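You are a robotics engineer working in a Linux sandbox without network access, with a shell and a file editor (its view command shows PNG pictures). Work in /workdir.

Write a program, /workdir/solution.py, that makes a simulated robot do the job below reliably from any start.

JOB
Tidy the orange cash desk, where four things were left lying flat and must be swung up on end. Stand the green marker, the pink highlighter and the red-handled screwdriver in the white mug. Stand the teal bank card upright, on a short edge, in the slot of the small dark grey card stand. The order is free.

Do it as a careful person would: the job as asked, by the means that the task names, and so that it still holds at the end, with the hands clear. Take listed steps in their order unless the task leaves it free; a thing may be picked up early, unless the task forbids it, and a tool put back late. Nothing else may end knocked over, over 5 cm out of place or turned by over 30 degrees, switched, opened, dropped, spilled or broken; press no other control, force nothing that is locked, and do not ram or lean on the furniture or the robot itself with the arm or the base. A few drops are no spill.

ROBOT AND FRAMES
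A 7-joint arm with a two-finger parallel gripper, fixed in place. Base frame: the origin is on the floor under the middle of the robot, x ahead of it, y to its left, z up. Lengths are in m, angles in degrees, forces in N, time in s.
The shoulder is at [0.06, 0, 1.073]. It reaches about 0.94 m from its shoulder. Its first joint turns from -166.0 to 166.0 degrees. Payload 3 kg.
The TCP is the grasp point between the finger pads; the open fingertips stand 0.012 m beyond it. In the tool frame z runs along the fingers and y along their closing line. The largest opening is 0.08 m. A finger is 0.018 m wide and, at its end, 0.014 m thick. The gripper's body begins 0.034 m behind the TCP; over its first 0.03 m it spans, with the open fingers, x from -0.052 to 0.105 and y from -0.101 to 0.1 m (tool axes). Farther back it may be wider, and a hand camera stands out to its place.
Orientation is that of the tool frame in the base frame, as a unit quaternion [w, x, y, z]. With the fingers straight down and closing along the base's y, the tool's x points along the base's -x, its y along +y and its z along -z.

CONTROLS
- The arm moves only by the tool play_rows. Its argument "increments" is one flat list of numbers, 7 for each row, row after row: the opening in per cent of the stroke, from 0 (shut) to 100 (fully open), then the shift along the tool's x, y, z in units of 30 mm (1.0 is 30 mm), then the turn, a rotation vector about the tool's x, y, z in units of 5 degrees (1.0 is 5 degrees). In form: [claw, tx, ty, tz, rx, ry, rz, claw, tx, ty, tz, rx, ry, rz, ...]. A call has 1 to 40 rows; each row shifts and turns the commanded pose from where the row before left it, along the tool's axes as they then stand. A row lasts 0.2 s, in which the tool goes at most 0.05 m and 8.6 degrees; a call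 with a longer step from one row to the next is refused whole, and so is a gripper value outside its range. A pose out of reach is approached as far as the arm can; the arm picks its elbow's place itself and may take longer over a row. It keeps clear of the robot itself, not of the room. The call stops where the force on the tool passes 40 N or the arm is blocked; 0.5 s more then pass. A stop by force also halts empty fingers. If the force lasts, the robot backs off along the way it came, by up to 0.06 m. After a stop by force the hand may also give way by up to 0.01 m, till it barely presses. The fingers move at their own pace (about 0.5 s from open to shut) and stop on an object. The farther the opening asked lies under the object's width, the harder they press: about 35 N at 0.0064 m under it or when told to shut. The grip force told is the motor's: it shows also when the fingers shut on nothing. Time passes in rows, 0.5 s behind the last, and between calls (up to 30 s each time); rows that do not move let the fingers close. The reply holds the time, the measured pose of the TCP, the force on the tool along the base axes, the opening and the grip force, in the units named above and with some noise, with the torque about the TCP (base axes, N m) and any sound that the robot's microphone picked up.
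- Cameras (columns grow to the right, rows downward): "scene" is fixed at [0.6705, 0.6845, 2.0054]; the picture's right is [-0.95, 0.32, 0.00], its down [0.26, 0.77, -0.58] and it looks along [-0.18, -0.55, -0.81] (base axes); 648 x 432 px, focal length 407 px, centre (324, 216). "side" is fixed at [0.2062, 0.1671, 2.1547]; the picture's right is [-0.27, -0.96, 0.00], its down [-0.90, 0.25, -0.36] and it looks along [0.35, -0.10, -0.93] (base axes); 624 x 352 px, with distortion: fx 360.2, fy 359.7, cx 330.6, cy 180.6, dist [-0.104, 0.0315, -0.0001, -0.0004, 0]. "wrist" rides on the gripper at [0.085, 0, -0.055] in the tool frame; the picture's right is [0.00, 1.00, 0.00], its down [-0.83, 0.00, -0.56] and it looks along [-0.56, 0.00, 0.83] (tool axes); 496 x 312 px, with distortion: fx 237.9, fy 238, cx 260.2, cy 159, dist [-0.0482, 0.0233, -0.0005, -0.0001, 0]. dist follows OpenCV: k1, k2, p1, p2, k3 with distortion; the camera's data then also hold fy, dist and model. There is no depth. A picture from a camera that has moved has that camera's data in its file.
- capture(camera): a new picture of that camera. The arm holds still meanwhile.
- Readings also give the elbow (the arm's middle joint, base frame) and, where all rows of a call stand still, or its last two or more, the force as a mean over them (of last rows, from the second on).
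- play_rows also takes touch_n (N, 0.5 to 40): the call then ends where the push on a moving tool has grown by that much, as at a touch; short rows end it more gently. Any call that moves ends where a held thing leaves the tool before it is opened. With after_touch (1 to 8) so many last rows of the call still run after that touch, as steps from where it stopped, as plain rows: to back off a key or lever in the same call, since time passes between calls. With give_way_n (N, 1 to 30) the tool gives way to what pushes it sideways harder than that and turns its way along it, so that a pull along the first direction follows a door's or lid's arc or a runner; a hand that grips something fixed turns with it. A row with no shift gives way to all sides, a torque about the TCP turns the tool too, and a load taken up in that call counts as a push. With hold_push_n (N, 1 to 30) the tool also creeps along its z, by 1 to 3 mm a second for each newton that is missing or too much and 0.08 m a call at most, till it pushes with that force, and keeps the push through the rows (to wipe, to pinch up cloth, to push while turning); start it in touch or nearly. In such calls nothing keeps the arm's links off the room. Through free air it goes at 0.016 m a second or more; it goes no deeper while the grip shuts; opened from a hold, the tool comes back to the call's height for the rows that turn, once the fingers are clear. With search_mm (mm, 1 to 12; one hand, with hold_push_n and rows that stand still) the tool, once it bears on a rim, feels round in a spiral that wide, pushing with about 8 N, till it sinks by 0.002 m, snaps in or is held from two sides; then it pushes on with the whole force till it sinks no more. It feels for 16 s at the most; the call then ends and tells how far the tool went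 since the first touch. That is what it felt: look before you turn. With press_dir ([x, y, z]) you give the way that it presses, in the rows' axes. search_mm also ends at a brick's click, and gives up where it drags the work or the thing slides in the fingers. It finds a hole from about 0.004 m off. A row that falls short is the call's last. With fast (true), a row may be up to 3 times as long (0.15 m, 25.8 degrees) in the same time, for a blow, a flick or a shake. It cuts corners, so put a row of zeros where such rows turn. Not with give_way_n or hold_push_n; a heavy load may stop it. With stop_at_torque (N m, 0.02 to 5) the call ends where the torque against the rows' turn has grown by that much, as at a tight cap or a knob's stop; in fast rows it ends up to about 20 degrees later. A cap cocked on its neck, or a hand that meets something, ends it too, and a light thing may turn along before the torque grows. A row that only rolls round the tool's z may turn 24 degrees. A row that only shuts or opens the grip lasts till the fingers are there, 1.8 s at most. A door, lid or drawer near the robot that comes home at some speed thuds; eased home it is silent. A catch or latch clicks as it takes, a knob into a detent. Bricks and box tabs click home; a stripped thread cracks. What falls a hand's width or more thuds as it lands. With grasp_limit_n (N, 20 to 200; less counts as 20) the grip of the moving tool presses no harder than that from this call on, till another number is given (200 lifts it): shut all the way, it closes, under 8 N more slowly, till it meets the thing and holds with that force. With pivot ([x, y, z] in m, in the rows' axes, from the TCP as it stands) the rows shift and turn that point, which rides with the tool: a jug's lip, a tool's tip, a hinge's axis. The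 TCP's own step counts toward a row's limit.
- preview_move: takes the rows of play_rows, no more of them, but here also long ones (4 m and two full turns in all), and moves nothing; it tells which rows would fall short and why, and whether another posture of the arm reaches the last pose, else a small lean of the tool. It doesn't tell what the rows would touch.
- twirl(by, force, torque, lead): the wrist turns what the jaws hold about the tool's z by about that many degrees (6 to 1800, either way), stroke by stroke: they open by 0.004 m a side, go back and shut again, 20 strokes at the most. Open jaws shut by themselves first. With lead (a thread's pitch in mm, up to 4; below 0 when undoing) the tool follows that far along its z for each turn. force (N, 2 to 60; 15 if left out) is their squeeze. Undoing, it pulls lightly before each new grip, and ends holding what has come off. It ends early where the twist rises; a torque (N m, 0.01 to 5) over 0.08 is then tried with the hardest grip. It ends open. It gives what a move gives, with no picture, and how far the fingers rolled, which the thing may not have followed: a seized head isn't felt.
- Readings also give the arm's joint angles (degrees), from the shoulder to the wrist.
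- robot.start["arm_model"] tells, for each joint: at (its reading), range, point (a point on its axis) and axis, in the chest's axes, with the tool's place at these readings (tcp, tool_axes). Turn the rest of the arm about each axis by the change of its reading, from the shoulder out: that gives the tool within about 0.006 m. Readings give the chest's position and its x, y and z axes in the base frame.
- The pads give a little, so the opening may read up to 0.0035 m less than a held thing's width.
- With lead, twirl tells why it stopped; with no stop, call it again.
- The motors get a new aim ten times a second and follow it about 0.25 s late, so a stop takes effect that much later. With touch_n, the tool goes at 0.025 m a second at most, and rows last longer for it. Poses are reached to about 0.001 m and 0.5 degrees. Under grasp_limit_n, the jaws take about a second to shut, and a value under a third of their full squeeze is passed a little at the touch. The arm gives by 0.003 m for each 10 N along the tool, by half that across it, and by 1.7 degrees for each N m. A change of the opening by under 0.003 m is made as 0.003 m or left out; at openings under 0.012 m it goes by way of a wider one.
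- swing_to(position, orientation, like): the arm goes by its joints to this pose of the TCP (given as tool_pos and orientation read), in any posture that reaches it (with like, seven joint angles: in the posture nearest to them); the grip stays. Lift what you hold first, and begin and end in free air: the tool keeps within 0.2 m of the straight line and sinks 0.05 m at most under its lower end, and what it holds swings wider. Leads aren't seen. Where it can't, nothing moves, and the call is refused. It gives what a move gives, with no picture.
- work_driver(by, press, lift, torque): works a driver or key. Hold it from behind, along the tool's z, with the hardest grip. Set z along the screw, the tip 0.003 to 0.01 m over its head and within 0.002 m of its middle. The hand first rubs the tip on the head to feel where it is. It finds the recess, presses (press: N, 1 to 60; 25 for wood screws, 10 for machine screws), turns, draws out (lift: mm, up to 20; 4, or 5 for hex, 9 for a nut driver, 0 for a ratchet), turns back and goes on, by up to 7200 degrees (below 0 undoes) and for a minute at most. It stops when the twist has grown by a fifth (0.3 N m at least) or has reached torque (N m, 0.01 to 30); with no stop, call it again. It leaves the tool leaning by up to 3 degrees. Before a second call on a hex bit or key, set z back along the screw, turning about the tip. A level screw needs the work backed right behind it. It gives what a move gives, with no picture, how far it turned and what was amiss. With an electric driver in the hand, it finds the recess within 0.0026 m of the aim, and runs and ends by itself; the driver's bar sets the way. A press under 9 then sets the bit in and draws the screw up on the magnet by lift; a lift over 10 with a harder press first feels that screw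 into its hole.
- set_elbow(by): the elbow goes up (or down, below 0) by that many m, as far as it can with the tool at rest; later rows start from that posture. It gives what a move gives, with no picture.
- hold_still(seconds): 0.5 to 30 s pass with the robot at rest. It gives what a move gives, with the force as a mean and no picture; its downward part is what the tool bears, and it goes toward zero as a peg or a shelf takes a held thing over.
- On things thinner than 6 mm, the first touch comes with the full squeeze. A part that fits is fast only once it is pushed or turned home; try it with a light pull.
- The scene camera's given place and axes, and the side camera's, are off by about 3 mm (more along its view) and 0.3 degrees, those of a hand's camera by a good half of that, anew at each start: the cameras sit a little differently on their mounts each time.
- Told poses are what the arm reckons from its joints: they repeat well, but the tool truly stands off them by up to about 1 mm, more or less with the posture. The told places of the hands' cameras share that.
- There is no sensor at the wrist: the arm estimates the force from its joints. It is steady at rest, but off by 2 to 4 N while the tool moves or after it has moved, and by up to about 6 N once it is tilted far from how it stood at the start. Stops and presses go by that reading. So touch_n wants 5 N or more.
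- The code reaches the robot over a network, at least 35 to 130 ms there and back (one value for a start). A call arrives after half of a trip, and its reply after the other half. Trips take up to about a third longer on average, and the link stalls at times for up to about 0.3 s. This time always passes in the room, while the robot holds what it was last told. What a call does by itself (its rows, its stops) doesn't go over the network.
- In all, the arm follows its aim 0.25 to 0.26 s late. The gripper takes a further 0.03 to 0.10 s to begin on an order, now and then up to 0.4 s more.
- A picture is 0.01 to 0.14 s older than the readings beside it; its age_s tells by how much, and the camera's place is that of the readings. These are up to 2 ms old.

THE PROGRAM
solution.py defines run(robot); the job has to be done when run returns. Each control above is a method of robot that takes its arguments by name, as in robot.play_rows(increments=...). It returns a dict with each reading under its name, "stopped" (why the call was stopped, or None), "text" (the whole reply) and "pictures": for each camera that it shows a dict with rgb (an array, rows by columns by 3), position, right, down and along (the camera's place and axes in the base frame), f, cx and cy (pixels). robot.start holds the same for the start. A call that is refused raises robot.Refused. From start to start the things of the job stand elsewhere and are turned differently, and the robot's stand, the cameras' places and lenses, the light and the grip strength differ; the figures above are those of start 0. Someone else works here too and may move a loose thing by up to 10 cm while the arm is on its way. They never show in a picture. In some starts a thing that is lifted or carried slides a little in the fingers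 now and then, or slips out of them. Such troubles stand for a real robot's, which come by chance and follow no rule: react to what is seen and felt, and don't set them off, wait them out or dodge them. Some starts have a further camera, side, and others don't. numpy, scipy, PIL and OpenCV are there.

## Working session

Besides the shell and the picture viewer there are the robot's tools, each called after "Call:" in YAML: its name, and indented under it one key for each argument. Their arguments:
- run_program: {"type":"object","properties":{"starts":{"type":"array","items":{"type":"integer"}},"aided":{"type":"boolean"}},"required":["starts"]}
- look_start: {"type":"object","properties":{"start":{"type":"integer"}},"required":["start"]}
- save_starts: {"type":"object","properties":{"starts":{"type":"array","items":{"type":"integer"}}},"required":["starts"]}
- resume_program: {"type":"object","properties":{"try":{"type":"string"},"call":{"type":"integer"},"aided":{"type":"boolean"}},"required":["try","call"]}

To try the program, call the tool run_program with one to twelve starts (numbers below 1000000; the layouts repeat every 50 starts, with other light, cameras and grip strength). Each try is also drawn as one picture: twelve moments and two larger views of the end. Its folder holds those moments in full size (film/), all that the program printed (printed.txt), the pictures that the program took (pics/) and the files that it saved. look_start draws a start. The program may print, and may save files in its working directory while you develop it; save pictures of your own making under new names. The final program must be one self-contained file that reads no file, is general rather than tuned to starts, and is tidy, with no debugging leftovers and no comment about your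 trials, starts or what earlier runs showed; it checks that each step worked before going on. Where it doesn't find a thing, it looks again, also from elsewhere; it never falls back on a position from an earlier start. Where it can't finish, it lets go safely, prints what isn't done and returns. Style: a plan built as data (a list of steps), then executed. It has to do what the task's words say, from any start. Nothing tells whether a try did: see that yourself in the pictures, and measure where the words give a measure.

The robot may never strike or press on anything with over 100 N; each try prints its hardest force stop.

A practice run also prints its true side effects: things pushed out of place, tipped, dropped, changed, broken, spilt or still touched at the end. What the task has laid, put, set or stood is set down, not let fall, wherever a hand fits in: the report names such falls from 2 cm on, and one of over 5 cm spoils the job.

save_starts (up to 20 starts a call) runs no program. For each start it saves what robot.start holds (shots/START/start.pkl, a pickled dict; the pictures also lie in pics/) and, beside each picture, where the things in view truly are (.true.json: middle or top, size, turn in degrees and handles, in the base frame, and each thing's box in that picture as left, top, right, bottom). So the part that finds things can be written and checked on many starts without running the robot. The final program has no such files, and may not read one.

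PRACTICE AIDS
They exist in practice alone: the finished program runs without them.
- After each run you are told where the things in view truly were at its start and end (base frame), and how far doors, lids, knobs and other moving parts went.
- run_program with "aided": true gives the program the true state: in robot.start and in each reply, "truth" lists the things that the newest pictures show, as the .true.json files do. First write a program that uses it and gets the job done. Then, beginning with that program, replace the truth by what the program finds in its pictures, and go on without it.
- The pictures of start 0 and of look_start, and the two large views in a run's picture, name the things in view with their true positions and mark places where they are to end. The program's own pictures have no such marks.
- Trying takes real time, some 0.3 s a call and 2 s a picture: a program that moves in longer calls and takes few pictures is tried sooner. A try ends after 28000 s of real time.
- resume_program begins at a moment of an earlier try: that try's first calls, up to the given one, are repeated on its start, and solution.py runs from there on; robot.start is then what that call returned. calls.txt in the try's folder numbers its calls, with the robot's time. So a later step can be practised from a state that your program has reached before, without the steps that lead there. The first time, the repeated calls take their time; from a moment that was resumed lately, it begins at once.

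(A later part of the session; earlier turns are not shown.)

```bash
cd /workdir && cat src/h_job.py
```

```text
# ---------------------------------------------------------------- the steps

class Job:
    """Each step checks its own outcome and raises a Setback where that is not as it should be."""

    def __init__(self, robot):
        self.scene = Scene()
        self.arm = Arm(robot, self.scene)
        self.eyes = Eyes(robot, self.arm, self.scene)

    def survey(self, desk):
        self.eyes.calibrate()
        self.eyes.survey()
        if TERMINAL not in self.scene or SIGN not in self.scene:
            raise Setback(f"cannot make out all that is on the {desk.name}")

    def locate(self, thing):
        """Notes what was moved meanwhile, then measures where the thing is to go and where it lies."""
        self.eyes.moved_things()
        if thing is CARD:
            self.eyes.find(STAND)
            if CARD not in self.scene:
                self.eyes.look_at_slot()
        else:
            self.eyes.look_into_mug()
            if thing not in self.scene.standing:
                self.eyes.find(thing)

    def grasp(self, stick, grasp, posture):
        arm = self.arm
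        arm.grip(stick_opening(stick))
        self.come_down(stick, grasp, posture)
        arm.grip(0)
        if abs(arm.width - 2 * stick.radius + 0.001) > 0.0045:
            arm.grip(stick_opening(stick))
            raise Setback(f"the fingers missed the {stick.name}")
        arm.take(stick, grasp.inverse().then(self.scene[stick]))
        arm.back_out()
        self.need_load(stick)

    def come_down(self, thing, goal, posture):
        """Brings the hand down to a lying thing, making sure on the way that nothing was moved."""
        arm = self.arm
        arm.swing(posture)
        self.need_all_in_place()
        if arm.feel(goal.moved(0.025 * UP)):
            self.eyes.confirm(thing)
            if arm.feel(goal):
                return
        raise Setback(f"something is in the way above the {thing.name}")

    def need_all_in_place(self):
        for thing in self.eyes.moved_things():
            raise Setback(f"the {thing.name} was moved")

    def need_load(self, thing):
        if self.arm.load is not thing:
            raise Setback(f"the {thing.name} slipped out of the fingers")

    def push(self, stick):
        arm = self.arm
        start, stop, posture = plan_push(arm, self.scene, stick)
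        arm.grip(0)
        arm.swing(posture)
        self.need_all_in_place()
        if arm.feel(start):
            arm.feel(stop)
        arm.haven = arm.tool.moved(0.06 * UP + 0.004 * unit(start.p - stop.p))
        arm.back_out()

    def pick_up(self, stick):
        """Takes the stick by one end. Where it lies too awkwardly for that, it is first brought to a better place."""
        for _ in range(3):
            pick = plan_end_pick(self.arm, self.scene, stick)
            if pick:
                return self.grasp(stick, *pick)
            pick = plan_any_pick(self.arm, self.scene, stick, self.scene[stick])
            if pick:
                self.grasp(stick, *pick)
                self.set_down()
            else:
                self.push(stick)
            self.eyes.find(stick)
        raise Setback(f"found no way to take the {stick.name} to the mug")

    def set_down(self):
        """Sets what the hand holds down on a free part of the desk."""
        arm = self.arm
        spot, posture = (plan_squaring if arm.load is CARD else plan_laying)(arm, self.scene)
        arm.swing(posture)
        arm.feel(spot)
        if arm.load:
            arm.release(0.03)
        arm.back_out()

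    def stand_in_mug(self, stick):
        arm, scene = self.arm, self.scene
        self.need_all_in_place()
        chain, cost = mug_seats(arm, scene, stick, arm.hold.pick(None).pick([0] * 3000))
        best, posture = arm.choose(chain, cost, 1, f"stand the {stick.name} in the mug")
        _, entry, seat, clear = (poses.pick(best) for poses in chain)
        arm.swing(posture)
        for goal, slack in ((entry, 0.006), (seat.moved(-0.005 * UP), 0.022)):
            self.need_load(stick)
            arm.feel(goal, 0.55 * slack)
            self.need_all_in_place()
            if norm(arm.tool.p - goal.p) > slack:
                raise Setback(f"the {stick.name} met something on its way into the mug")
        self.need_load(stick)
        arm.release(stick_opening(stick))
        scene.standing.add(stick)
        arm.haven = clear
        arm.back_out(arm.aim.ahead(-0.025))

    def check_mug(self, stick):
        self.eyes.look_into_mug()
        if stick not in self.scene.standing:
            raise Setback(f"the {stick.name} does not stand in the mug")

    def slide_over_edge(self, card):
        """Slides the card under the fingertips until one end sticks out over the desk's edge."""
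        arm, scene, site = self.arm, self.scene, None
        arm.grip(DRAG_OPENING)
        for _ in range(8):
            self.eyes.measure_edge(self.eyes.find(card))
            scene[card] = facing_inward(scene, scene[card])
            site = site or scoop_site(arm, scene)
            goal = scene[DESK].then(site)
            inward, along, _ = scene[DESK].local(scene[card].p) - site.p
            if -0.004 < inward < 0.0025 and abs(along) < 0.008 and goal.angle_to(scene[card]) < 0.07:
                return
            press, stop, posture = plan_drag(arm, scene, goal)
            self.come_down(card, press.moved(0.002 * UP), posture)
            arm.drag(press, stop)
        raise Setback("the card does not follow the fingers")

    def scoop_up(self, card):
        """Slips one finger under the card's free end, raises that end till it lies along the pads, and grips."""
        arm, scene = self.arm, self.scene
        lying, pitch, side, posture = plan_scoop(arm, scene, scene[card].pick(None), np.zeros(1))
        _, under, _, taken = scoop_chain(lying, pitch, side)
        opening = scoop_opening(pitch)
        arm.grip(opening)
        arm.swing(posture)
        self.need_all_in_place()
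        if not arm.feel(under, 0.005):
            raise Setback("the fingers met something at the desk's edge")
        arm.haven = taken
        arm.move(*[scoop_pose(lying, pitch, side, raised, opening) for raised in np.linspace(0, pitch, 7)], pace=0.004)
        narrowing = [*np.arange(opening, 0.012, -0.004), 0.012, 0]
        arm.follow([(scoop_pose(lying, pitch, side, pitch, width), width) for width in narrowing], 0.003)
        arm.grip(0)
        arm.take(card, Pose((CARD_LENGTH / 2 - 0.003) * UP, np.eye(3)))
        arm.move(taken, pace=0.01)
        left_behind = fit(card, self.eyes.fixed_views(), lying, (0.005, 0.005, 0.05))
        if left_behind.score > 0.55 and norm(left_behind.pose.p - lying.p) < 0.02 and arm.width < 0.0004:
            arm.load, scene[card] = None, left_behind.pose
            raise Setback("the card stayed on the desk")

    def square_up(self, card):
        """Stands the card on the desk, lets it settle on its edge, grips it anew and measures it in the hand."""
        arm = self.arm
        spot, posture = plan_squaring(arm, self.scene)
        arm.swing(posture)
        landed = arm.feel(spot, 0.023)
        self.need_load(card)
        if not landed:
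            raise Setback("the card did not come down on the desk")
        arm.grip(0.012)
        arm.feel(spot)
        arm.grip(0)
        arm.move(spot.moved(0.015 * UP), pace=0.005)
        holds = Pose(grid(np.arange(-0.02, 0.021, 0.002), np.arange(-0.003, 0.0031, 0.0005), [CARD_HOLD - CARD_LENGTH / 2]), np.eye(3))
        edge = best_of(CARD_EDGE, [self.eyes.view()], shifted(arm.tool, holds.p), (0.001, 0.0003), vary=shifted)
        arm.hold = arm.tool.inverse().then(edge.pose)
        if edge.score < CARD_EDGE.sure:
            arm.feel(spot)
            arm.load = None
            arm.grip(0.03)
            raise Setback("the card is not in the fingers")
        arm.back_out()

    def stand_in_slot(self, card):
        arm, scene = self.arm, self.scene
        slot = self.find_slot()
        way = corner_first(slot, arm.hold)
        slip = arm.settle(way[0], CARD_HOLD * UP + CARD_WIDTH / 2 * X)
        for pose in (*way[1:], way[-1].ahead(0.024)):
            if not arm.feel(pose.moved(slip), 0.005):
                break
        self.need_load(card)
        if abs(arm.tool.ahead(CARD_HOLD).p[2] - SLOT_FLOOR) > 0.005:
            raise Setback("the card did not go down the slot")
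        arm.release(0.03)
        scene.standing.add(card)
        arm.haven = arm.aim.ahead(-0.07)
        arm.back_out()

    def find_slot(self):
        """Brings the card just beside the slot and measures that: z is down, x along it as the tool's."""
        arm, scene = self.arm, self.scene
        for _ in range(3):
            yaw = bearing(arm.tool.R[:, 0])
            yaw += wrap(bearing(scene[STAND].R[:, 0]) - yaw, np.pi)
            beside = upright_tool(scene[STAND].p + (STAND_HEIGHT + 0.008) * UP + 0.008 * heading(yaw + np.pi / 2), yaw)
            arm.swing(arm.choose([beside.moved(0.025 * UP).pick(None), beside.pick(None)], np.zeros(1), 30, "reach the stand")[1])
            arm.move(beside, pace=0.008)
            view = self.eyes.view()
            expected, sighting = scene[STAND], search_slot(view, scene[STAND])
            if sighting.score > SLOT.sure:
                scene[STAND] = sighting.pose
                yaw += wrap(bearing(sighting.pose.R[:, 0]) - yaw, np.pi)
                if norm(sighting.pose.p - expected.p) < 0.004:
                    return Pose(sighting.pose.p + STAND_HEIGHT * UP, axes_from(-UP, heading(yaw)))
            arm.back_out()
            if sighting.score <= SLOT.sure:
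                self.eyes.find(STAND)
        raise Setback("cannot see the slot")

    def check_slot(self, card):
        self.eyes.look_at_slot()
        if card not in self.scene.standing:
            raise Setback("the card does not stand in the slot")

    def check_all(self, _):
        """A last look into the mug, which leaves the hand clear of everything."""
        self.eyes.moved_things()
        self.eyes.look_into_mug()

    def recover(self, let_go):
        """Backs out to free air. A load is then set down, or with a stick in hand the mug is measured anew."""
        self.arm.back_out()
        if self.arm.load and let_go:
            self.set_down()
        elif self.arm.load in STICKS:
            self.eyes.look_into_mug()


# ---------------------------------------------------------------- the plan

MOST_SETBACKS = 7


class Step(NamedTuple):
    action: Callable
    thing: Thing
    loaded: bool = False
    check: bool = False


def make_plan(things):
    plan = []
    for thing in things:
        if thing is CARD:
            plan += [Step(Job.locate, CARD), Step(Job.slide_over_edge, CARD), Step(Job.scoop_up, CARD),
                     Step(Job.square_up, CARD, loaded=True), Step(Job.stand_in_slot, CARD, loaded=True),
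                     Step(Job.check_slot, CARD, check=True)]
        else:
            plan += [Step(Job.locate, thing), Step(Job.pick_up, thing), Step(Job.stand_in_mug, thing, loaded=True),
                     Step(Job.check_mug, thing, check=True)]
    return plan + [Step(Job.check_all, MUG)]


def execute(plan, job, troubles):
    """Runs the steps. After a setback a thing's steps start over, or go on from the carry while it is still held."""
    setbacks, at = Counter(), 0
    while at < len(plan):
        step = plan[at]
        at += 1
        if setbacks[step.thing] == MOST_SETBACKS or (step.thing in job.scene.standing and not step.check):
            continue
        try:
            step.action(job, step.thing)
        except troubles as trouble:
            print(f"{step.thing.name}, {step.action.__name__}: {trouble}")
            setbacks[step.thing] += 1
            try:
                regrasp = step.thing in STICKS and (setbacks[step.thing] % 3 == 0 or not step.loaded)
                job.recover(let_go=regrasp or setbacks[step.thing] == MOST_SETBACKS)
            except troubles as further:
                print(f"while backing out: {further}")
            at = next(i for i, other in enumerate(plan) if other.thing is step.thing and (other.loaded or not job.arm.load))


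def run(robot):
    job, things = Job(robot), [*STICKS, CARD]
    plan = [Step(Job.survey, DESK)] + make_plan(things)
    for _ in range(2):
        execute(plan, job, (Setback, robot.Refused))
        left = [thing for thing in things if thing not in job.scene.standing]
        if not left:
            print("All four things stand where they should.")
            return
        plan = make_plan(left)
    print("Not done: " + ", ".join(thing.name for thing in left))
```

```bash
cd /workdir && cat src/e_vision.py src/f_sticks.py
```

```text
# ---------------------------------------------------------------- finding things in pictures

def ramp(value, zero, one):
    return np.clip((value - zero) / (one - zero), 0, 1)


def colour_maps(rgb):
    """How much each pixel looks like each colour. "cool" is whatever lacks the desk's warmth."""
    rgb = cv2.GaussianBlur(rgb.astype(np.float32), (0, 0), 0.5)
    logs = np.log(rgb + 12)
    red, blue = logs[..., 0] - logs[..., 1], logs[..., 2] - logs[..., 1]
    cool = ramp(blue, -0.65, -0.1)
    plain = ramp(np.hypot(red, blue), 0.5, 0.3)
    return {"orange": ramp(blue, -0.2, -0.5) * ramp(red, 0.05, 0.15),
            "green": ramp(red, -0.05, -0.25) * ramp(blue - 0.15 * red, -0.02, -0.12),
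            "teal": ramp(red, -0.12, -0.4) * ramp(blue, 0.24, 0.14),
            "pink": ramp(red + blue, 0.05, 0.25) * ramp(red, 0.03, 0.1) * ramp(red, 0.65, 0.5) * ramp(rgb[..., 0], 70, 100),
            "red": ramp(red + 0.7 * blue, 0.2, 0.45) * ramp(red, 0.45, 0.6),
            "cool": cool,
            "dark": cool * ramp(rgb.max(-1), 170, 120) * ramp(blue - np.abs(red + 0.1), -0.4, -0.2),
            "pale": plain * ramp(rgb.mean(-1), 90, 140),
            "white": 1.5 * logs[..., 2],
            "shade": -4 * logs.mean(-1),
            "black": -logs.mean(-1),
            "unlit": -logs[..., 0]}


class View:
    """A picture with its camera's geometry, and with the parts that the robot hides left out."""

    def __init__(self, picture, robot_parts):
        self.camera = Pose(np.array(picture["position"]), np.array([picture[key] for key in ("right", "down", "along")]).T)
        self.focal = np.array([picture["f"], picture.get("fy", picture["f"])])
        self.centre = np.array([picture["cx"], picture["cy"]]) - 0.5
        self.lens = picture.get("dist", np.zeros(5))
        self.maps = colour_maps(np.asarray(picture["rgb"]))
        free = np.pad(np.ones(np.subtract(self.maps["cool"].shape, 4), np.float32), 2)
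        for points in robot_parts:
            ahead = points[self.camera.local(points)[:, 2] > 0.02]
            if len(ahead) == len(points):
                cv2.fillConvexPoly(free, cv2.convexHull(self.pixels(ahead).astype(np.int32)), 0)
        self.maps["free"] = free

    def pixels(self, points):
        local = self.camera.local(points)
        x, y = np.moveaxis(local[..., :2] / np.maximum(local[..., 2:], 1e-3), -1, 0)
        r2 = np.minimum(x * x + y * y, 2.0)
        k1, k2, p1, p2, k3 = self.lens
        gain = 1 + r2 * (k1 + r2 * (k2 + r2 * k3)) + 2 * np.clip(p1 * y + p2 * x, -0.1, 0.1)
        return np.stack([x * gain + p2 * r2, y * gain + p1 * r2], -1) * self.focal + self.centre

    def sample(self, colour, pixels):
        table = np.clip(pixels, -9, 9999).astype(np.float32).reshape(-1, *pixels.shape[-2:])
        return cv2.remap(self.maps[colour], table, None, cv2.INTER_LINEAR).reshape(pixels.shape[:-1])

    def match(self, thing, poses, hidden=None):
        """For each pose, how well the picture shows the thing there, and which share of the thing is in sight."""
        score = seen = 0.0
        for marks in thing.marks(poses, self.camera.p):
            pixels = self.pixels(marks.points)
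            if marks.outward is None:
                free, value = self.sample("free", pixels), 2 * self.sample(marks.colour, pixels) - 1
            else:
                step = self.pixels(marks.points + marks.outward) - pixels
                pair = pixels + np.multiply.outer([-1, 1], step + 0.7 * unit(step))
                free = self.sample("free", pair).min(0)
                value = np.clip(np.subtract(*self.sample(marks.colour, pair)), -1, 1)
            free = (free > 0.99) & (True if hidden is None else ~hidden(marks.points, self.camera.p))
            score, seen = score + marks.weight * (free * value).mean(-1), seen + marks.weight * free.mean(-1)
        return score, seen


class Sighting(NamedTuple):
    pose: Pose
    score: float


def on_desk(pose, changes):
    """The pose slid along the desk and turned about the upright."""
    return Pose(pose.p + changes * (1, 1, 0), turn(UP, changes[:, 2]) @ pose.R)


def shifted(pose, changes):
    """The pose moved along as many of its own axes as there are changes."""
    return Pose(pose.p + changes @ pose.R.T[:changes.shape[1]], np.tile(pose.R, (len(changes), 1, 1)))


def fit(thing, views, pose, spread, vary=on_desk, hidden=None):
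    """The pose near the given one that matches the views best, with its score in the view that shows it best."""
    mean, spread = np.zeros(len(spread)), np.array(spread)
    for _ in range(11):
        changes = mean + spread * RANDOM.normal(size=(70, len(mean)))
        changes[0] = mean
        poses = vary(pose, changes)
        best = changes[np.argsort(-sum(view.match(thing, poses, hidden)[0] for view in views))[:8]]
        mean, spread = best[:4].mean(0), 0.7 * best.std(0) + 0.3 * spread
    poses = vary(pose, mean[None])
    matches = [view.match(thing, poses, hidden) for view in views]
    return Sighting(poses.pick(0), max(score[0] / max(seen[0], 0.25 if hidden else 0.6) for score, seen in matches))


def best_of(thing, views, poses, spread, **how):
    """Fits the thing from the few poses of a batch that match best, and gives the best fit."""
    def total(batch):
        return sum(view.match(thing, batch, how.get("hidden"))[0] for view in views)

    scores = np.concatenate([total(poses.pick(slice(i, i + 500))) for i in range(0, len(poses.p), 500)])
    fits = []
    for _ in range(4):
        start = poses.pick(scores.argmax())
        fits.append(fit(thing, views, start, spread, **how))
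        scores[(norm(poses.p - start.p) < 3 * spread[0]) & (np.abs(poses.R - start.R).max((1, 2)) < 0.6)] = -np.inf
    return max(fits, key=lambda sighting: total(sighting.pose.pick(None))[0])


def evidence(thing, views, pose):
    """How far the views speak for the thing in this pose or, below zero, against it. What they hide counts nothing."""
    return sum(score[0] - thing.sure / 2 * seen[0] for score, seen in (view.match(thing, pose.pick(None)) for view in views))


def search_desk(views, shoulder):
    count = 3000
    yaws = RANDOM.uniform(-np.pi / 2, np.pi / 2, count)
    ahead, aside = RANDOM.uniform((0.1, -0.6), (0.7, 0.6), (count, 2)).T[..., None]
    poses = DESK.resting(shoulder + ahead * heading(yaws) + aside * heading(yaws + np.pi / 2), yaws)
    return fit(DESK, views, best_of(DESK, views, poses, (0.05, 0.05, 0.1)).pose, (0.01, 0.01, 0.02))


def search(thing, views, scene):
    """Looks for a resting thing wherever on the desk its colour shows."""
    plain = thing.colour in ("cool", "dark")
    spots = scene[DESK].place(DESK.spots(0.012) if plain else DESK.spots(0.005) * 1.15 - 0.045 * X)
    if plain:
        spots = spots[gap(scene.solids(but=[thing, DESK, CARD, *STICKS]), spots[:, None]) > 0.01]
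    spots += (thing.height + thing.rest_axes[2] @ thing.anchor) * UP
    pixels = [view.pixels(spots) for view in views]
    free = np.array([view.sample("free", at) for view, at in zip(views, pixels)])
    shown = np.array([view.sample(thing.colour, at) for view, at in zip(views, pixels)])
    share = (free * shown).sum(0) / (free.sum(0) + 0.2)
    spots = np.repeat(spots[np.argsort(-share)[:np.clip((share > 0.25).sum(), 1, 5000 // thing.turns)]], thing.turns, 0)
    poses = thing.resting(spots, (np.arange(len(spots)) + RANDOM.random(len(spots))) * 2 * np.pi / thing.turns)
    found = best_of(thing, views, poses.moved(-flat(poses.R @ thing.anchor)), (0.007, 0.007, 2 / thing.turns))
    return Sighting(search_handle(views, found.pose), found.score) if thing is MUG else found


def search_handle(views, mug):
    poses = on_desk(mug, grid([0], [0], np.radians(np.arange(0, 360, 3))))
    return poses.pick(np.argmax(sum(view.match(HANDLE, poses)[0] for view in views)))


def search_slot(view, stand):
    changes = RANDOM.normal(size=(1500, 3)) * (0.003, 0.003, 0.03)
    return best_of(SLOT, [view], on_desk(stand, changes), (0.001, 0.001, 0.015))


def search_in_mug(stick, views, mug, expected):
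    """The pose of a stick that stands in the mug, or nothing. It is placed by where it meets floor and rim."""
    def within(offsets):
        return offsets * np.minimum(1, (MUG_BORE - stick.radius) / np.maximum(norm(offsets), 1e-9))[:, None]

    def leaning(head, crossings):
        foot, rim = (np.pad(within(part), ((0, 0), (0, 1))) for part in (crossings[:, :2], crossings[:, 2:]))
        axis = unit(rim - foot + MUG_DEPTH * UP)
        return Pose(flat(mug.p) + foot + MUG_FLOOR * UP + stick.length / 2 * axis, axes_from(head * axis, X))

    def vary(pose, changes):
        axis = pose.R[:, 2]
        crossings = [(pose.p + axis * (level - pose.p[2]) / axis[2] - mug.p)[:2] for level in (MUG_FLOOR, MUG_RIM)]
        return leaning(np.sign(axis[2]), np.ravel(crossings) + changes)

    def hidden(points, eye):
        at_rim = points + (eye - points) * (MUG_RIM - points[..., 2:]) / (eye[2] - points[..., 2:])
        return (points[..., 2] < MUG_RIM) & (norm(flat(at_rim - mug.p)) > MUG_BORE)

    count, spread = 3000, (0.003, 0.003, 0.003, 0.003)
    poses = leaning(RANDOM.choice((-1, 1), (count, 1)), RANDOM.normal(size=(count, 4)) * (0.015, 0.015, 0.04, 0.04))
    found = best_of(stick, views, poses, spread, vary=vary, hidden=hidden)
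    if expected is not None:
        near = fit(stick, views, expected, spread, vary, hidden)
        found = near if near.score > 0.85 * found.score else found
    step = 0.001
    spots = found.pose.place(np.outer(np.hstack([np.arange(a, b, step) for a, b in stick.coloured[:, :2]]), UP))
    tinted = step * sum(view.sample(stick.colour, view.pixels(spots)) @ ~hidden(spots, view.camera.p) for view in views)
    return found.pose if found.score > stick.sure_in_mug and tinted > np.diff(stick.coloured[:, :2]).min() / 3 else None


def robot_parts(model, q, tool, opening):
    """Sets of points whose hulls cover the robot: the fingers first, then the hand, the links and the mast."""
    hand = tool.place(hand_points(opening))
    _, points, axes = model.forward(q)
    centres, radii = model.link_balls(points, axes)
    ball = unit(grid((-1, 0.01, 1), (-1, 0, 1), (-1, 0, 1)))
    links = [centre + radius * ball for centre, radius in zip(centres[0], radii)]
    posts = [np.vstack([end + post.radius * ball for end in post.pose.place([post.half, np.negative(post.half)])])
             for post in MAST + [rod(model.shoulder - 0.35 * UP, model.shoulder, 0.1)]]
    return [hand[:40:2], hand[1:40:2], hand[40:-12], hand[-12:], *links, *posts]


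class Eyes:
    """Takes the pictures, moving the hand camera where needed, and keeps the scene up to date."""

    def __init__(self, robot, arm, scene):
        self.robot, self.arm, self.scene = robot, arm, scene
        self.fixed_cameras = [name for name in robot.start["pictures"] if name != "wrist"]
        self.mount_errors = {name: np.zeros(3) for name in robot.start["pictures"]}

    def view(self, camera="wrist"):
        arm = self.arm
        parts = robot_parts(arm.model, arm.q, arm.tool, arm.width)[:2 if camera == "wrist" else None]
        if arm.load in STICKS:
            corners = grid((-1, 1), (-1, 1), (-1, 1)) * (arm.load.radius, arm.load.radius, arm.load.length / 2)
            parts.append(arm.tool.then(arm.hold).place(corners))
        view = View(self.robot.capture(camera=camera)["pictures"][camera], parts)
        mount = arm.tool.R if camera == "wrist" else np.eye(3)
        view.camera = view.camera.moved(-mount @ self.mount_errors[camera])
        return view

    def fixed_views(self):
        return [self.view(camera) for camera in self.fixed_cameras]

    def calibrate(self):
        """Learns from the open fingers how the hand camera sits on its mount."""
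        self.arm.grip(STROKE)
        view = View(self.robot.capture(camera="wrist")["pictures"]["wrist"], [])
        guesses = shifted(self.arm.tool, 0.002 * RANDOM.normal(size=(2000, 3)))
        pads = best_of(PADS, [view], guesses, (0.0005, 0.0005, 0.0005), vary=shifted)
        if pads.score > PADS.sure:
            self.mount_errors["wrist"] = self.arm.tool.local(pads.pose.p)

    def look_at(self, target, distance=0.25, along=-UP):
        """A view of the target from the hand camera, as nearly along the given direction as the arm allows."""
        arm, count = self.arm, 300
        sight = unit(unit(along) + RANDOM.normal(size=(count, 3)) * (0.8, 0.8, 0) * RANDOM.random((count, 1)))
        away = distance * RANDOM.uniform(1, 1.5, (count, 1))
        past_load = turn(X, 0.3 * (arm.load in STICKS))
        axes = axes_from(sight, heading(RANDOM.uniform(-np.pi, np.pi, count))) @ past_load @ turn(Y, CAMERA_TILT - 0.17)
        tools = Pose(target - away * sight - axes @ CAMERA_AT, axes)
        cost = 2 * norm(sight - unit(along)) ** 2 + 4 * away[:, 0]
        arm.swing(arm.choose([tools], np.where(arm.hand_room(tools) > 0.045, cost, np.inf), 2, "take a look")[1])
        return self.view()

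    def sweep(self, views=()):
        """Views that cover the whole desk. The hand stays high, as it is not known what stands there."""
        views, close = [*views, *self.fixed_views()], []
        known = self.scene.get(DESK)
        desk = known or search_desk(views, self.arm.model.shoulder).pose
        try:
            for spot in grid((0, -0.31, 0.31), (0.15, 0.42), [0])[:, [1, 0, 2]]:
                patch = desk.place(spot + grid((-0.13, 0, 0.13), (-0.14, 0, 0.14), (0, 0.08)))
                if np.mean(sum(view.sample("free", view.pixels(patch)) for view in close) > 0) < 0.95:
                    self.scene[DESK] = desk.moved(0.15 * UP)
                    close.append(self.look_at(desk.place(spot)[0], 0.42))
                    desk = known or search_desk(views + close, self.arm.model.shoulder).pose
        finally:
            self.scene[DESK] = desk
        return views + close

    def survey(self):
        """Finds all things on the desk, and learns from them how far the fixed cameras are off."""
        self.scene.clear()
        views = self.sweep([self.view()])
        for thing in (TERMINAL, MUG, STAND, SIGN, CARD, *STICKS):
            sighting = search(thing, views, self.scene)
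            if sighting.score > thing.sure:
                self.scene[thing] = sighting.pose
        for camera, view in zip(self.fixed_cameras, views[1:]):
            fits = {thing: fit(thing, [view], self.scene[thing], (0.006, 0.006, 0.01)) for thing in self.scene.resting()}
            errors = [seen.pose.p - self.scene[thing].p for thing, seen in fits.items() if seen.score > thing.sure]
            if errors:
                self.mount_errors[camera] += np.median(errors, 0)

    def moved_things(self):
        """The resting things that the fixed cameras show in another place, which is then noted."""
        views, moved = self.fixed_views(), []
        for thing in self.scene.resting():
            known = self.scene[thing]
            here = fit(thing, views, known, (0.003, 0.003, 0.02))
            if here.score > thing.sure and norm(here.pose.p - known.p) < 0.018:
                continue
            there = search(thing, views, self.scene)
            gain = evidence(thing, views, there.pose) - evidence(thing, views, known)
            if there.score > thing.sure + 0.05 and gain > 0.15 and 0.018 < norm(there.pose.p - known.p) < 0.15:
                self.scene[thing] = there.pose
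                moved.append(thing)
        return moved

    def find(self, thing):
        """Measures a resting thing from near by and gives that view. If it is gone, the search widens."""
        for gather in (None, self.fixed_views, self.sweep):
            if gather:
                guess = search(thing, gather(), self.scene)
                if guess.score > 0.7 * thing.sure:
                    self.scene[thing] = guess.pose
            for _ in range(2 if thing in self.scene else 0):
                expected = self.scene[thing]
                view = self.look_at(expected.place(thing.anchor * (thing is MUG))[0])
                sighting = search(thing, [view], self.scene)
                if sighting.score < thing.sure:
                    break
                self.scene[thing] = sighting.pose
                if norm(sighting.pose.p - expected.p) < 0.04:
                    return view
        self.scene.pop(thing, None)
        raise Setback(f"cannot see the {thing.name}")

    def confirm(self, thing):
        """A last look from just above a lying thing."""
        expected = self.scene[thing]
        sighting = fit(thing, [self.view()], expected, (0.003, 0.003, 0.03))
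        across, _, along = np.abs(expected.local(sighting.pose.p))
        if sighting.score < 0.8 * thing.sure or across > 0.004 or along > 0.012 or expected.angle_to(sighting.pose) > 0.1:
            raise Setback(f"the {thing.name} is no longer where it was")

    def look_into_mug(self):
        """Measures the mug from two sides, and notes which sticks stand in it, and how."""
        scene, views = self.scene, [self.find(MUG)]
        sticks = [stick for stick in STICKS if stick not in scene.resting() and stick is not self.arm.load]
        first = unit(scene[MUG].p - views[0].camera.p)
        aside = np.cross(UP, unit(flat(scene[MUG].p - self.arm.model.shoulder)))
        views.append(self.look_at(scene[MUG].p + MUG_HEIGHT * UP, along=first - np.copysign(0.6, first @ aside) * aside))
        scene[MUG] = search_handle(views, fit(MUG, views, scene[MUG], (0.002, 0.002), shifted).pose)
        for stick in sticks:
            pose = search_in_mug(stick, views, scene[MUG], scene.get(stick) if stick in scene.standing else None)
            if pose:
                scene[stick] = pose
                scene.standing.add(stick)
            elif stick in scene.standing:
                scene.standing.remove(stick)
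                del scene[stick]

    def measure_edge(self, view):
        """Corrects the desk's place by its edge near the card, if that is in the view."""
        desk = self.scene[DESK]
        inward, along, _ = desk.local(self.scene[CARD].p)
        edge = fit(DESK_EDGE, [view], desk.moved(along * desk.R[:, 1]), (0.004,), shifted)
        if edge.score > DESK_EDGE.sure:
            self.scene[DESK] = desk.moved(desk.local(edge.pose.p)[0] * desk.R[:, 0])
        elif inward < 0.07:
            raise Setback("cannot see the desk's edge")

    def look_at_slot(self):
        """Looks at the stand from its side and notes whether the card stands in it."""
        stand = self.scene[STAND]
        upright = Pose(stand.p + (STAND_BASE + CARD_LENGTH / 2) * UP, stand.R)
        across = stand.R[:, 1] * np.sign(stand.R[:, 1] @ (stand.p - self.arm.model.shoulder))
        view = self.look_at(upright.p, along=across - UP)
        sighting = fit(CARD, [view], upright, (0.002, 0.002, 0.02), hidden=lambda points, _: points[..., 2] < SLOT_TOP + 0.004)
        if sighting.score > CARD.sure and norm(sighting.pose.p - upright.p) < 0.012:
            self.scene[CARD] = upright
            self.scene.standing.add(CARD)
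        else:
            self.scene.pop(CARD, None)
            self.scene.standing.discard(CARD)


# ---------------------------------------------------------------- planning for the pens and the screwdriver

def stick_opening(stick):
    return 2 * stick.radius + 0.012


def lying_grasps(stick, pose, head, tilt, inset, roll):
    """Tool poses on a lying stick, `inset` from its head, tilted back over it and rolled about it."""
    down = -head[:, None] * unit(flat(pose.R[:, 2]))
    up = unit(UP + np.tan(roll)[:, None] * np.cross(down, UP))
    side, lean = np.where(tilt < 0, -1, 1)[:, None], np.abs(tilt)[:, None]
    centred = Pose(pose.p - (stick.length / 2 - inset[:, None]) * down,
                   axes_from(np.sin(lean) * down - np.cos(lean) * up, side * down))
    lowest = centred.place(hand_points(stick_opening(stick))[:40])[..., 2].min(1, keepdims=True)
    return centred.moved((pose.p[2] - stick.radius + 0.0012 - lowest) * up)


def grasp_options(arm, scene, stick, grasps, tries):
    """The ways to come down on the grasps from above, with their costs."""
    points = grasps.place(hand_points(stick_opening(stick)))
    room = np.minimum(gap(scene.solids(but=[stick]), points[:, 40:]) - 0.003,
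                      gap(scene.solids(but=[stick, DESK, CARD]), points[:, :40]))
    found = arm.options([grasps.moved(0.06 * UP), grasps], room > 0.001, tries)
    cost = found.cost + 0.3 * travel(found.first, arm.q) + 150 * np.maximum(0, 0.009 - room[found.index])
    return found._replace(cost=cost)


def mug_seats(arm, scene, stick, holds):
    """Chains of tool poses, one for each hold, that stand a stick in the mug leaning to the rim, and their costs."""
    count, centre, grips = len(holds.p), flat(scene[MUG].p), holds.inverse()
    fellows = [solid for other in STICKS if other in scene.standing for solid in other.solids(scene[other])]
    radial = bearing(centre - arm.model.shoulder)
    outward = heading(RANDOM.uniform(-np.pi, np.pi, count))
    slant = 0.026 * RANDOM.random((count, 1)) ** 2
    offset = (0.015 if stick is SCREWDRIVER else 0.011) - slant
    axis = unit((MUG_BORE - stick.radius - 0.004 - offset) * outward + MUG_DEPTH * UP)
    pointing = heading(radial + 1.7 * RANDOM.uniform(-1, 1, count) * RANDOM.random(count))
    axes = axes_from(np.sign(grips.p[:, 2:]) * axis, pointing) @ axes_from(UP, grips.R[..., 2]).transpose(0, 2, 1)
    seats = Pose(centre + offset * outward + MUG_FLOOR * UP + stick.length / 2 * axis, axes).then(grips)
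    entry = seats.moved((MUG_DEPTH + 0.018) * UP + slant * outward)
    above = entry.moved((0.06 if fellows else 0.02) * UP - 1.2 * slant * heading(radial))
    clear = seats.ahead(-0.04).moved(0.03 * UP)

    points, solids = hand_points(stick_opening(stick)), scene.solids(but=[stick])
    room = np.minimum.reduce([gap(solids, seats.place(points[40:])), gap(fellows, seats.place(points[:40])),
                              gap(solids, seats.place(points[:40])) + 0.015, gap(solids, clear.place(points))])
    centres, radius = stick.balls()
    track = np.linspace(entry.then(holds).place(centres), seats.then(holds).place(centres), 3)
    spacing = gap(fellows, track, radius).min(0)
    # The first ones lean away from the robot, which leaves the near side for the hand with the next.
    tidy = np.abs(outward @ heading(radial) - 0.5) * (len(fellows) < len(STICKS) - 1)
    cost = 60 * np.maximum(0, 0.025 - room) + 150 * np.maximum(0, 0.004 - spacing) + tidy + 25 * slant[:, 0]
    return [above, entry, seats, clear], np.where((room > 0.006) & (spacing > -0.008), cost, np.inf)


def plan_end_pick(arm, scene, stick):
    """A grasp near one end from which the stick can be stood in the mug, and the posture above it; or nothing."""
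    deepest = stick.length - MUG_DEPTH - 0.021
    kinds = grid(stick.heads, np.radians([-30, -20, -10, -1, 1, 10, 20, 30, 38, 45]),
                 np.unique(np.minimum([0.014, 0.02, 0.026], deepest)), [0])
    grasps = lying_grasps(stick, scene[stick], *kinds.T)
    picks = grasp_options(arm, scene, stick, grasps, 12)
    if not len(picks.index):
        return None
    kind = RANDOM.choice(np.unique(picks.index), 3000)
    chain, seat_cost = mug_seats(arm, scene, stick, grasps.inverse().then(scene[stick]).pick(kind))
    seat_cost -= 20 * np.minimum(kinds[kind, 2], 0.02)
    places = arm.options(chain, np.isfinite(seat_cost))
    total = picks.cost[:, None] + places.cost + seat_cost[places.index] + travel(picks.first[:, None], places.first)
    total[picks.index[:, None] != kind[places.index]] = np.inf
    if not np.isfinite(total).any():
        return None
    best = total.min(1).argmin()
    return grasps.pick(picks.index[best]), picks.first[best]


def plan_any_pick(arm, scene, stick, pose):
    """A grasp anywhere on the body of a stick that lies in this pose, and the posture above it; or nothing."""
    kinds = grid((-1, 1), np.radians([-30, -15, -1, 1, 15, 30, 45]), np.arange(0.012, stick.length, 0.012),
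                 np.radians([-6, 0, 6]))
    along = kinds[:, 0] * (stick.length / 2 - kinds[:, 2])
    kinds = kinds[(along > stick.body[0] + 0.01) & (along < stick.body[1] - 0.01)]
    grasps = lying_grasps(stick, pose, *kinds.T)
    picks = grasp_options(arm, scene, stick, grasps, 4)
    if not len(picks.index):
        return None
    best = np.argmin(picks.cost + 5 * norm(grasps.p[picks.index] - pose.p) + 6 * np.abs(kinds[picks.index, 3]))
    return grasps.pick(picks.index[best]), picks.first[best]


def pushing_chain(scene, stick, way, stroke):
    """Chains of tool poses in which the shut fingers push a lying stick lengthways or sideways, and their costs."""
    pose, across, count = scene[stick], np.cross(UP, way), 600
    wide = RANDOM.uniform((-0.6, -0.8, -0.8), (0.2, 0.8, 0.8), (count, 3)) * RANDOM.random((count, 1)) ** 0.5
    forward, aside, skew = wide.T[..., None]
    yaw = bearing(way) + skew[:, 0] + np.pi / 2 * RANDOM.integers(4, size=count)
    axes = axes_from(forward * way + aside * across - UP, heading(yaw))
    points = Pose(np.zeros((count, 3)), axes).place(hand_points(0)[:40])
    lowest = points[..., 2].min(1, keepdims=True)
    front = np.where(points[..., 2] < lowest + 0.016, points @ way, -1)
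    lead = front.max(1, keepdims=True)
    prong = np.average(points @ across, 1, np.exp((front - lead) / 0.002))[:, None]
    off_centre = RANDOM.uniform(-1, 1, (count, 1))
    if abs(way @ pose.R[:, 2]) > 0.5:
        touch = pose.p - stick.length / 2 * way + 0.005 * off_centre * across
    else:
        touch = pose.ahead(stick.body.mean()).p - stick.radius * way + 0.015 * off_centre * across
    start = Pose(touch - (lead + 0.004) * way - prong * across + (0.003 - stick.radius - lowest) * UP, axes)
    stop = start.moved((stroke + 0.004) * way)
    track = np.linspace(start.place(hand_points(0)), stop.place(hand_points(0)), 2 + int(stroke / 0.02))
    room = np.minimum(gap(scene.solids(but=[stick]), track[:, :, 40:]) - 0.004,
                      gap(scene.solids(but=[stick, DESK, CARD]), track[:, :, :40])).min(0)
    cost = 2 * norm(wide) ** 2 + 0.5 * off_centre[:, 0] ** 2 + 150 * np.maximum(0, 0.01 - room)
    return [start.moved(0.06 * UP), start, stop], np.where(room > 0.002, cost, np.inf)


def plan_push(arm, scene, stick):
    """The shortest push that brings a stick to where it can be grasped: the tool's first and last pose, the posture."""
    pose, others = scene[stick], scene.solids(but=[stick, DESK, CARD])
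    for stroke, quarter in grid((0.03, 0.05, 0.08, 0.11, 0.15, 0.2), range(4)):
        way = heading(bearing(pose.R[:, 2]) + quarter * np.pi / 2)
        track = pose.place(stick.balls()[0]) + np.linspace(0, stroke + 0.005, 8)[:, None, None] * way
        space = gap(others, track, stick.radius)
        if space.min() < min(space[0], 0.004) - 0.003 or scene.inland(pose.p + stroke * way) < 0.045:
            continue
        chain, cost = pushing_chain(scene, stick, way, stroke)
        found = arm.options(chain, np.isfinite(cost), 2)
        if len(found.index) and plan_any_pick(arm, scene, stick, pose.moved((stroke - 0.007) * way)):
            best = np.argmin(found.cost + cost[found.index] + travel(found.first, arm.q))
            return chain[1].pick(found.index[best]), chain[2].pick(found.index[best]), found.first[best]
    raise Setback(f"found no way to get at the {stick.name}")


def plan_laying(arm, scene):
    """A tool pose that lays the held stick where it is easy to take, and the posture above it."""
    stick, count = arm.load, 1200
    spots = scene[DESK].place(RANDOM.uniform((0.08, 0.1 - DESK_WIDTH / 2, 0), (0.45, DESK_WIDTH / 2 - 0.1, 0), (count, 3)))
    lying = stick.resting(spots, RANDOM.uniform(-np.pi, np.pi, count))
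    upward = arm.hold.R.T @ np.cross(arm.hold.R[:, 2], Y) * -np.sign(arm.hold.R[0, 2])
    lying = Pose(lying.p, axes_from(lying.R[..., 2], UP) @ axes_from(UP, upward).T)
    tools, others = lying.then(arm.hold.inverse()), scene.solids(but=[DESK])
    space = gap(others, lying.place(stick.balls()[0]))
    outward = flat(spots - arm.model.shoulder)
    cost = (20 * np.maximum(0, 0.12 - space) + 4 * np.abs(norm(outward) - 0.56)
            + stick.heads[0] * (lying.R[..., 2] * unit(outward)).sum(1))
    usable = (space > 0.03) & (gap(others, tools.place(hand_points(stick_opening(stick)))) > 0.015)
    best, posture = arm.choose([tools.moved(0.06 * UP), tools], np.where(usable, cost, np.inf), 2, f"lay the {stick.name} down")
    return tools.pick(best), posture
```

```bash
cd /workdir && cat devwrap.py devtruth.py brief.sh t_mc4.py t_plan.py t_log.py lp.py; ls runs | tail -20
```

```text
# ================= development wrapper: logging only
import pickle, sys, time, traceback
_real_run=run
def run(robot):
    out=open('out.txt','w',buffering=1); keep=sys.stdout; sys.stdout=out; np.set_printoptions(suppress=True,linewidth=200,precision=3)
    LOG=[]; T={}; J={}; t0=time.process_time()
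    def note(tr):
        for t in tr or []:
            if t['name'] in NAMES:
                th=NAMES[t['name']]; old=T.get(th); T[th]=t
                if old and J and th in J['job'].scene.resting() and 'slide' not in J['tag'] and norm(np.subtract(old['centre'],t['centre']))>0.008: print('    [truly moved]',th.name,old['centre'],t['centre'],J['tag'],len(LOG))
    note(robot.start.get('truth'))
    class Rb:
        start=robot.start; Refused=robot.Refused
        def __getattr__(s,n):
            def call(**kw):
                a=J['job'].arm if J else None
                try: r=getattr(robot,n)(**kw)
                except robot.Refused:
                    print('    [refused]',n,np.degrees(a.q).round(1).tolist(),np.round(kw.get('like',0),1).tolist()); raise
                if n=='swing_to' and not r.get('stopped') and np.abs(np.array(r['joint angles'])-kw['like']).max()>20: print('    [other posture]',r['joint angles'],np.round(kw['like']))
                if 'time_s' in r: J['t']=r['time_s']
                if n=='capture':
                    note(r.get('truth')); c=kw['camera']
                    LOG.append(dict(tag=J.get('tag'),cam=c,pic=r['pictures'][c],truth=r.get('truth'),q=a.q,tool=tuple(a.tool),width=a.width,load=a.load and a.load.name,hold=a.load and tuple(a.hold),mount=J['job'].eyes.mount_errors[c].copy(),scene={k.name:tuple(v) for k,v in J['job'].scene.items()},standing=[k.name for k in J['job'].scene.standing]))
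                    for t in r.get('truth') or []:
                        if a.load and NAMES.get(t['name']) is a.load:
                            e=(a.tool.local(np.array(t['centre']))-a.hold.p)*1000
                            if norm(e)>4.5: print('    [in hand off]',e.round(),a.width,'pic',len(LOG)-1)
                elif r.get('stopped') and 'as much as was asked' not in r['stopped']: print('    [stop]',n,r['stopped'][:90],r['tool_pos'],r['wrist_force'],r['time_s'])
                for l in r.get('text','').split('\n'):
                    if 'sound' in l or 'heard' in l: print('    [sound]',l[:100],r.get('time_s'))
                return r
            return call
    def E(th,pose):
        k=STAND if th is SLOT else th
        if k not in T: return ''
        return 'err '+str(((pose.p-(np.array(T[k]['centre']) if th in STICKS or th is CARD else truth_pose(T[k]).p))*1000).round().astype(int))
    def spy(cls,name,after=None,before=None):
        f=getattr(cls,name) if isinstance(cls,type) else cls[name]
        def g(*a,**k):
            if before: before(*a)
            r=f(*a,**k)
            try:
                if after: after(r,*a)
            except Exception as e: print('spy',name,e)
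            return r
        g.__name__=name
        setattr(cls,name,g) if isinstance(cls,type) else cls.__setitem__(name,g)
    def tag(name):
        def f(job,th=None,*a): J['tag']=name+' '+(th.colour if th else ''); print(f"{J.get('t',0):.0f}s cpu{time.process_time()-t0:.0f} p{len(LOG)}",J['tag'])
        return f
    spy(Job,'__init__',lambda r,job,*a:J.update(job=job))
    for n in ('survey','locate','pick_up','push','set_down','stand_in_mug','check_mug','slide_over_edge','scoop_up','square_up','stand_in_slot','check_slot','check_all'):
        if hasattr(Job,n): spy(Job,n,before=tag(n))
    G=globals()
    spy(Eyes,'survey',lambda r,e:print('   ',*[(m*1000).round(1) for m in e.mount_errors.values()],*[f'{k.name[:9]} {E(k,v)}' for k,v in e.scene.items()]))
    spy(Eyes,'find',lambda r,e,th:print('    found',th.name,e.scene[DESK].local(e.scene[th].p),E(th,e.scene[th])))
    spy(G,'search_in_mug',lambda r,s,*a:print('    in mug',s.colour,E(s,r),'lean',np.degrees(np.arccos(abs(r.R[2,2]))).round(),T.get(s,{}).get('foot_top_z')) if r else print('   NOT in mug',s.colour,T.get(s,{}).get('foot_top_z')))
    spy(G,'search_slot',lambda r,*a:print('    slot',round(r.score,2),E(SLOT,r.pose)))
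    spy(G,'best_of',lambda r,th,*a:th is CARD_EDGE and print('    edge',round(r.score,2),E(CARD,r.pose)))
    spy(G,'plan_scoop',lambda r,arm,sc,*a:print('    scoop',sc[DESK].local(r[0].p)[1].round(3),np.degrees([bearing(sc[DESK].R.T@r[0].R[:,2]),r[1]]).round(),r[2]))
    spy(Job,'grasp',lambda r,j,s,g,q:print('    grasp tilt',np.degrees(np.arcsin(g.R[2,0])).round(),'width',j.arm.width))
    spy(Arm,'follow',lambda r,a,p,*x:'as much as' in (a.stopped or '') and print('    touch',((a.tool.p-p[-1][0].p)*1000).round(1)))
    try: _real_run(Rb())
    except Exception: traceback.print_exc(file=out)
    finally:
        print('END',J.get('t'),[(k.colour,t['foot_top_z'],t['tilt']) for k,t in T.items()]); pickle.dump(LOG,open('log.pkl','wb')); sys.stdout=keep
def truth_pose(t):
    n=t['name']
    if n not in NAMES: return None
    c=np.array(t['centre']); y=np.radians(t['yaw'])
    if n in('marker pen','highlighter'): return Pose(c,axes_from(heading(y),UP))
    if n=='cross screwdriver': return Pose(c,axes_from(heading(y+np.pi/2),UP))
    if n=='bank card': return Pose(flat(c)+(DESK_TOP+0.0004)*UP,axes_from(heading(y+np.pi/2),heading(y)))
    if n=='mug': return Pose(flat(c)-0.018*heading(y)+DESK_TOP*UP,turn(UP,y))
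    if n=='payment card stand': return Pose(flat(c)+DESK_TOP*UP,turn(UP,y))
NAMES={'marker pen':MARKER,'highlighter':HIGHLIGHTER,'cross screwdriver':SCREWDRIVER,'bank card':CARD,'mug':MUG,'payment card stand':STAND}
def truth_scene(things,scene=None):
    scene=Scene() if scene is None else scene
    for t in things:
        if t['name'] in NAMES: scene[NAMES[t['name']]]=truth_pose(t)
        if t['name']=='payment card stand first well':
            F=Pose(flat(t['top'])+DESK_TOP*UP,turn(UP,np.radians(t['yaw']+90)))
            scene[STAND]=F.then(Pose(np.zeros(3),turn(UP,-np.pi/2)))
            scene[DESK]=F.then(Pose(np.array([-0.12,0.372,0]),np.eye(3)))
            scene[TERMINAL]=F.then(Pose(np.array([0.03,0.15,0]),np.eye(3)))
            scene[SIGN]=F.then(Pose(np.array([0.30,0,0]),turn(UP,np.pi/2)))
    return scene
#!/bin/sh
for d in "$@"; do echo "== $d"; grep -vE "^[0-9]+s cpu|^    (found|in mug|grasp|touch|scoop|slot|edge|\[[ -]*[0-9])" $d/out.txt | grep -v "hand off\] \[.* -[12][0-9]\.\] 0.00[01]" | cut -c1-170; done
from t_plan import *
rng=np.random.default_rng(int(sys.argv[1])); C=Counter()
for n in range(int(sys.argv[2])):
    i=rng.integers(40); arm,sc=load(i)
    if len(sc)<9: continue
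    for o in STICKS:
        out=heading(rng.uniform(-3,3)); ax=unit(0.2*out+UP)
        sc[o]=Pose(flat(sc[MUG].p)+0.008*out+MUG_FLOOR*UP+o.length/2*ax,axes_from(ax,X)); sc.standing.add(o)
    th=(CARD,STAND,MUG,CARD)[n%4]
    for _ in range(500):
        pose=sc[th].moved(rng.uniform(0.05,0.1)*heading(rng.uniform(-np.pi,np.pi)))
        if n%4==3: pose=CARD.resting(sc[DESK].place(rng.uniform((0.03,-0.42,0),(0.35,0.3,0)))[0],rng.uniform(-3,3))
        pts,rad={CARD:(CARD.balls()[0],0),STAND:(grid((-0.04,0,0.04),(-0.025,0.025),[0.005]),0),MUG:([[0,0,0.01],[0.04,0,0.01]],0.039)}[th]
        g=gap(sc.solids(but=[th,DESK,*STICKS]),pose.place(pts),rad)
        if g>(0.015 if n%4<3 else 0) and sc.inland(pose.place(pts)).min()>rad: break
    if th is MUG:
        for o in STICKS: sc[o]=sc[o].moved(pose.p-sc[MUG].p)
    sc[th]=pose; out=[]; head=f'{i} {n%4} {th.colour} g{g*1000:.0f} r{norm(flat(pose.p-arm.model.shoulder)):.2f} '+str(sc[DESK].local(pose.p)[:2])
    try:
        site=None; arm.opening=DRAG_OPENING
        for _ in range(8):
            sc[CARD]=facing_inward(sc,sc[CARD]); site=site or scoop_site(arm,sc); goal=sc[DESK].then(site)
            if norm(goal.p-sc[CARD].p)<0.002: break
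            a,b,q=plan_drag(arm,sc,goal); sc[CARD]=b.then(a.inverse().then(sc[CARD])); out.append('drag')
        else: out.append('FAIL')
        plan_scoop(arm,sc,sc[CARD].pick(None),np.zeros(1)); arm.take(CARD,Pose(0.04*UP,np.eye(3))); plan_squaring(arm,sc)
    except Setback as e: out.append('FAIL '+str(e))
    print(head,*out,flush=True)
import pickle,time,sys
exec(open('core.py').read()); exec(open('devtruth.py').read())
from summ import truth
np.set_printoptions(suppress=True,linewidth=200,precision=3)
class R: pass
def load(i):
    r=R(); r.start=pickle.load(open(f'shots/{i}/start.pkl','rb'))
    sc=truth_scene(truth(i).values()); return Arm(r,sc),sc
if __name__=='__main__':
  for i in map(int,sys.argv[1:]):
    arm,sc=load(i); out=[]
    for s in STICKS:
        if s not in sc or MUG not in sc: out.append('-'); continue
        t=time.time(); p=best_pick(plan_end_pick,arm,sc,s)
        out.append('None' if p is None else '%.1f o%.0f t%.0f q4 %.0f %.0fs'%(p.cost,p.opening*1000,np.degrees(np.arcsin(p.tool.R[2,0])),np.degrees(p.posture[3]),time.time()-t))
        sc.pop(s)
    print(i,' | '.join(out),flush=True)
from t_plan import *
from lp import LOG
import glob
ALL={t.name:t for t in (*STICKS,CARD,MUG,STAND,TERMINAL,SIGN,DESK)}
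def mk(run,k):
    e=LOG(run)[k]; i=int(run.split('start')[1])%50
    st=pickle.load(open(f'shots/{i}/start.pkl','rb')); model=Kinematics(st); tool=Pose(*e['tool'])
    parts=robot_parts(model,e['q'],tool,e['width'])[:2 if e['cam']=='wrist' else None]
    if e['load'] and ALL[e['load']] in STICKS:
        L=ALL[e['load']]; parts.append(tool.then(Pose(*e['hold'])).place(grid((-1,1),(-1,1),(-1,1))*(L.radius,L.radius,L.length/2)))
    v=View(e['pic'],parts)
    if e['cam']=='wrist': v.camera=v.camera.moved(-tool.R@e['mount'])
    elif run>'015': v.camera=v.camera.moved(-e['mount'])
    sc=Scene(); sc.update({ALL[n]:Pose(*p) for n,p in e['scene'].items()}); sc.standing={ALL[n] for n in e['standing']}
    T={NAMES[t['name']]:t for t in e['truth'] or [] if t['name'] in NAMES}
    return e,v,sc,tool,T
import pickle,sys,cv2,numpy as np
from mont import mont
_c={}
def LOG(run):
    if run not in _c: _c.clear(); _c[run]=pickle.load(open(f'runs/{run}/log.pkl','rb'))
    return _c[run]
if __name__=='__main__':
    ims=[]
    for a in sys.argv[3:]:
        run,ks=a.split(':')
        for k in ks.split(','):
            e=LOG(run)[int(k)]; im=np.array(e['pic']['rgb'])[...,::-1].copy(); cv2.putText(im,f"{run}:{k} {e['tag']}",(3,12),0,0.4,(0,255,255),1); ims.append(im)
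    mont(ims,int(sys.argv[1]),'v/m.png',float(sys.argv[2]))
017_start15
017_start16
017_start17
017_start18
017_start19
017_start6
018_start16
019_start16
020_start16
021_start16
022_start17
022_start20
022_start21
022_start22
022_start23
022_start24
022_start25
022_start26
023_start16
024_start16
```

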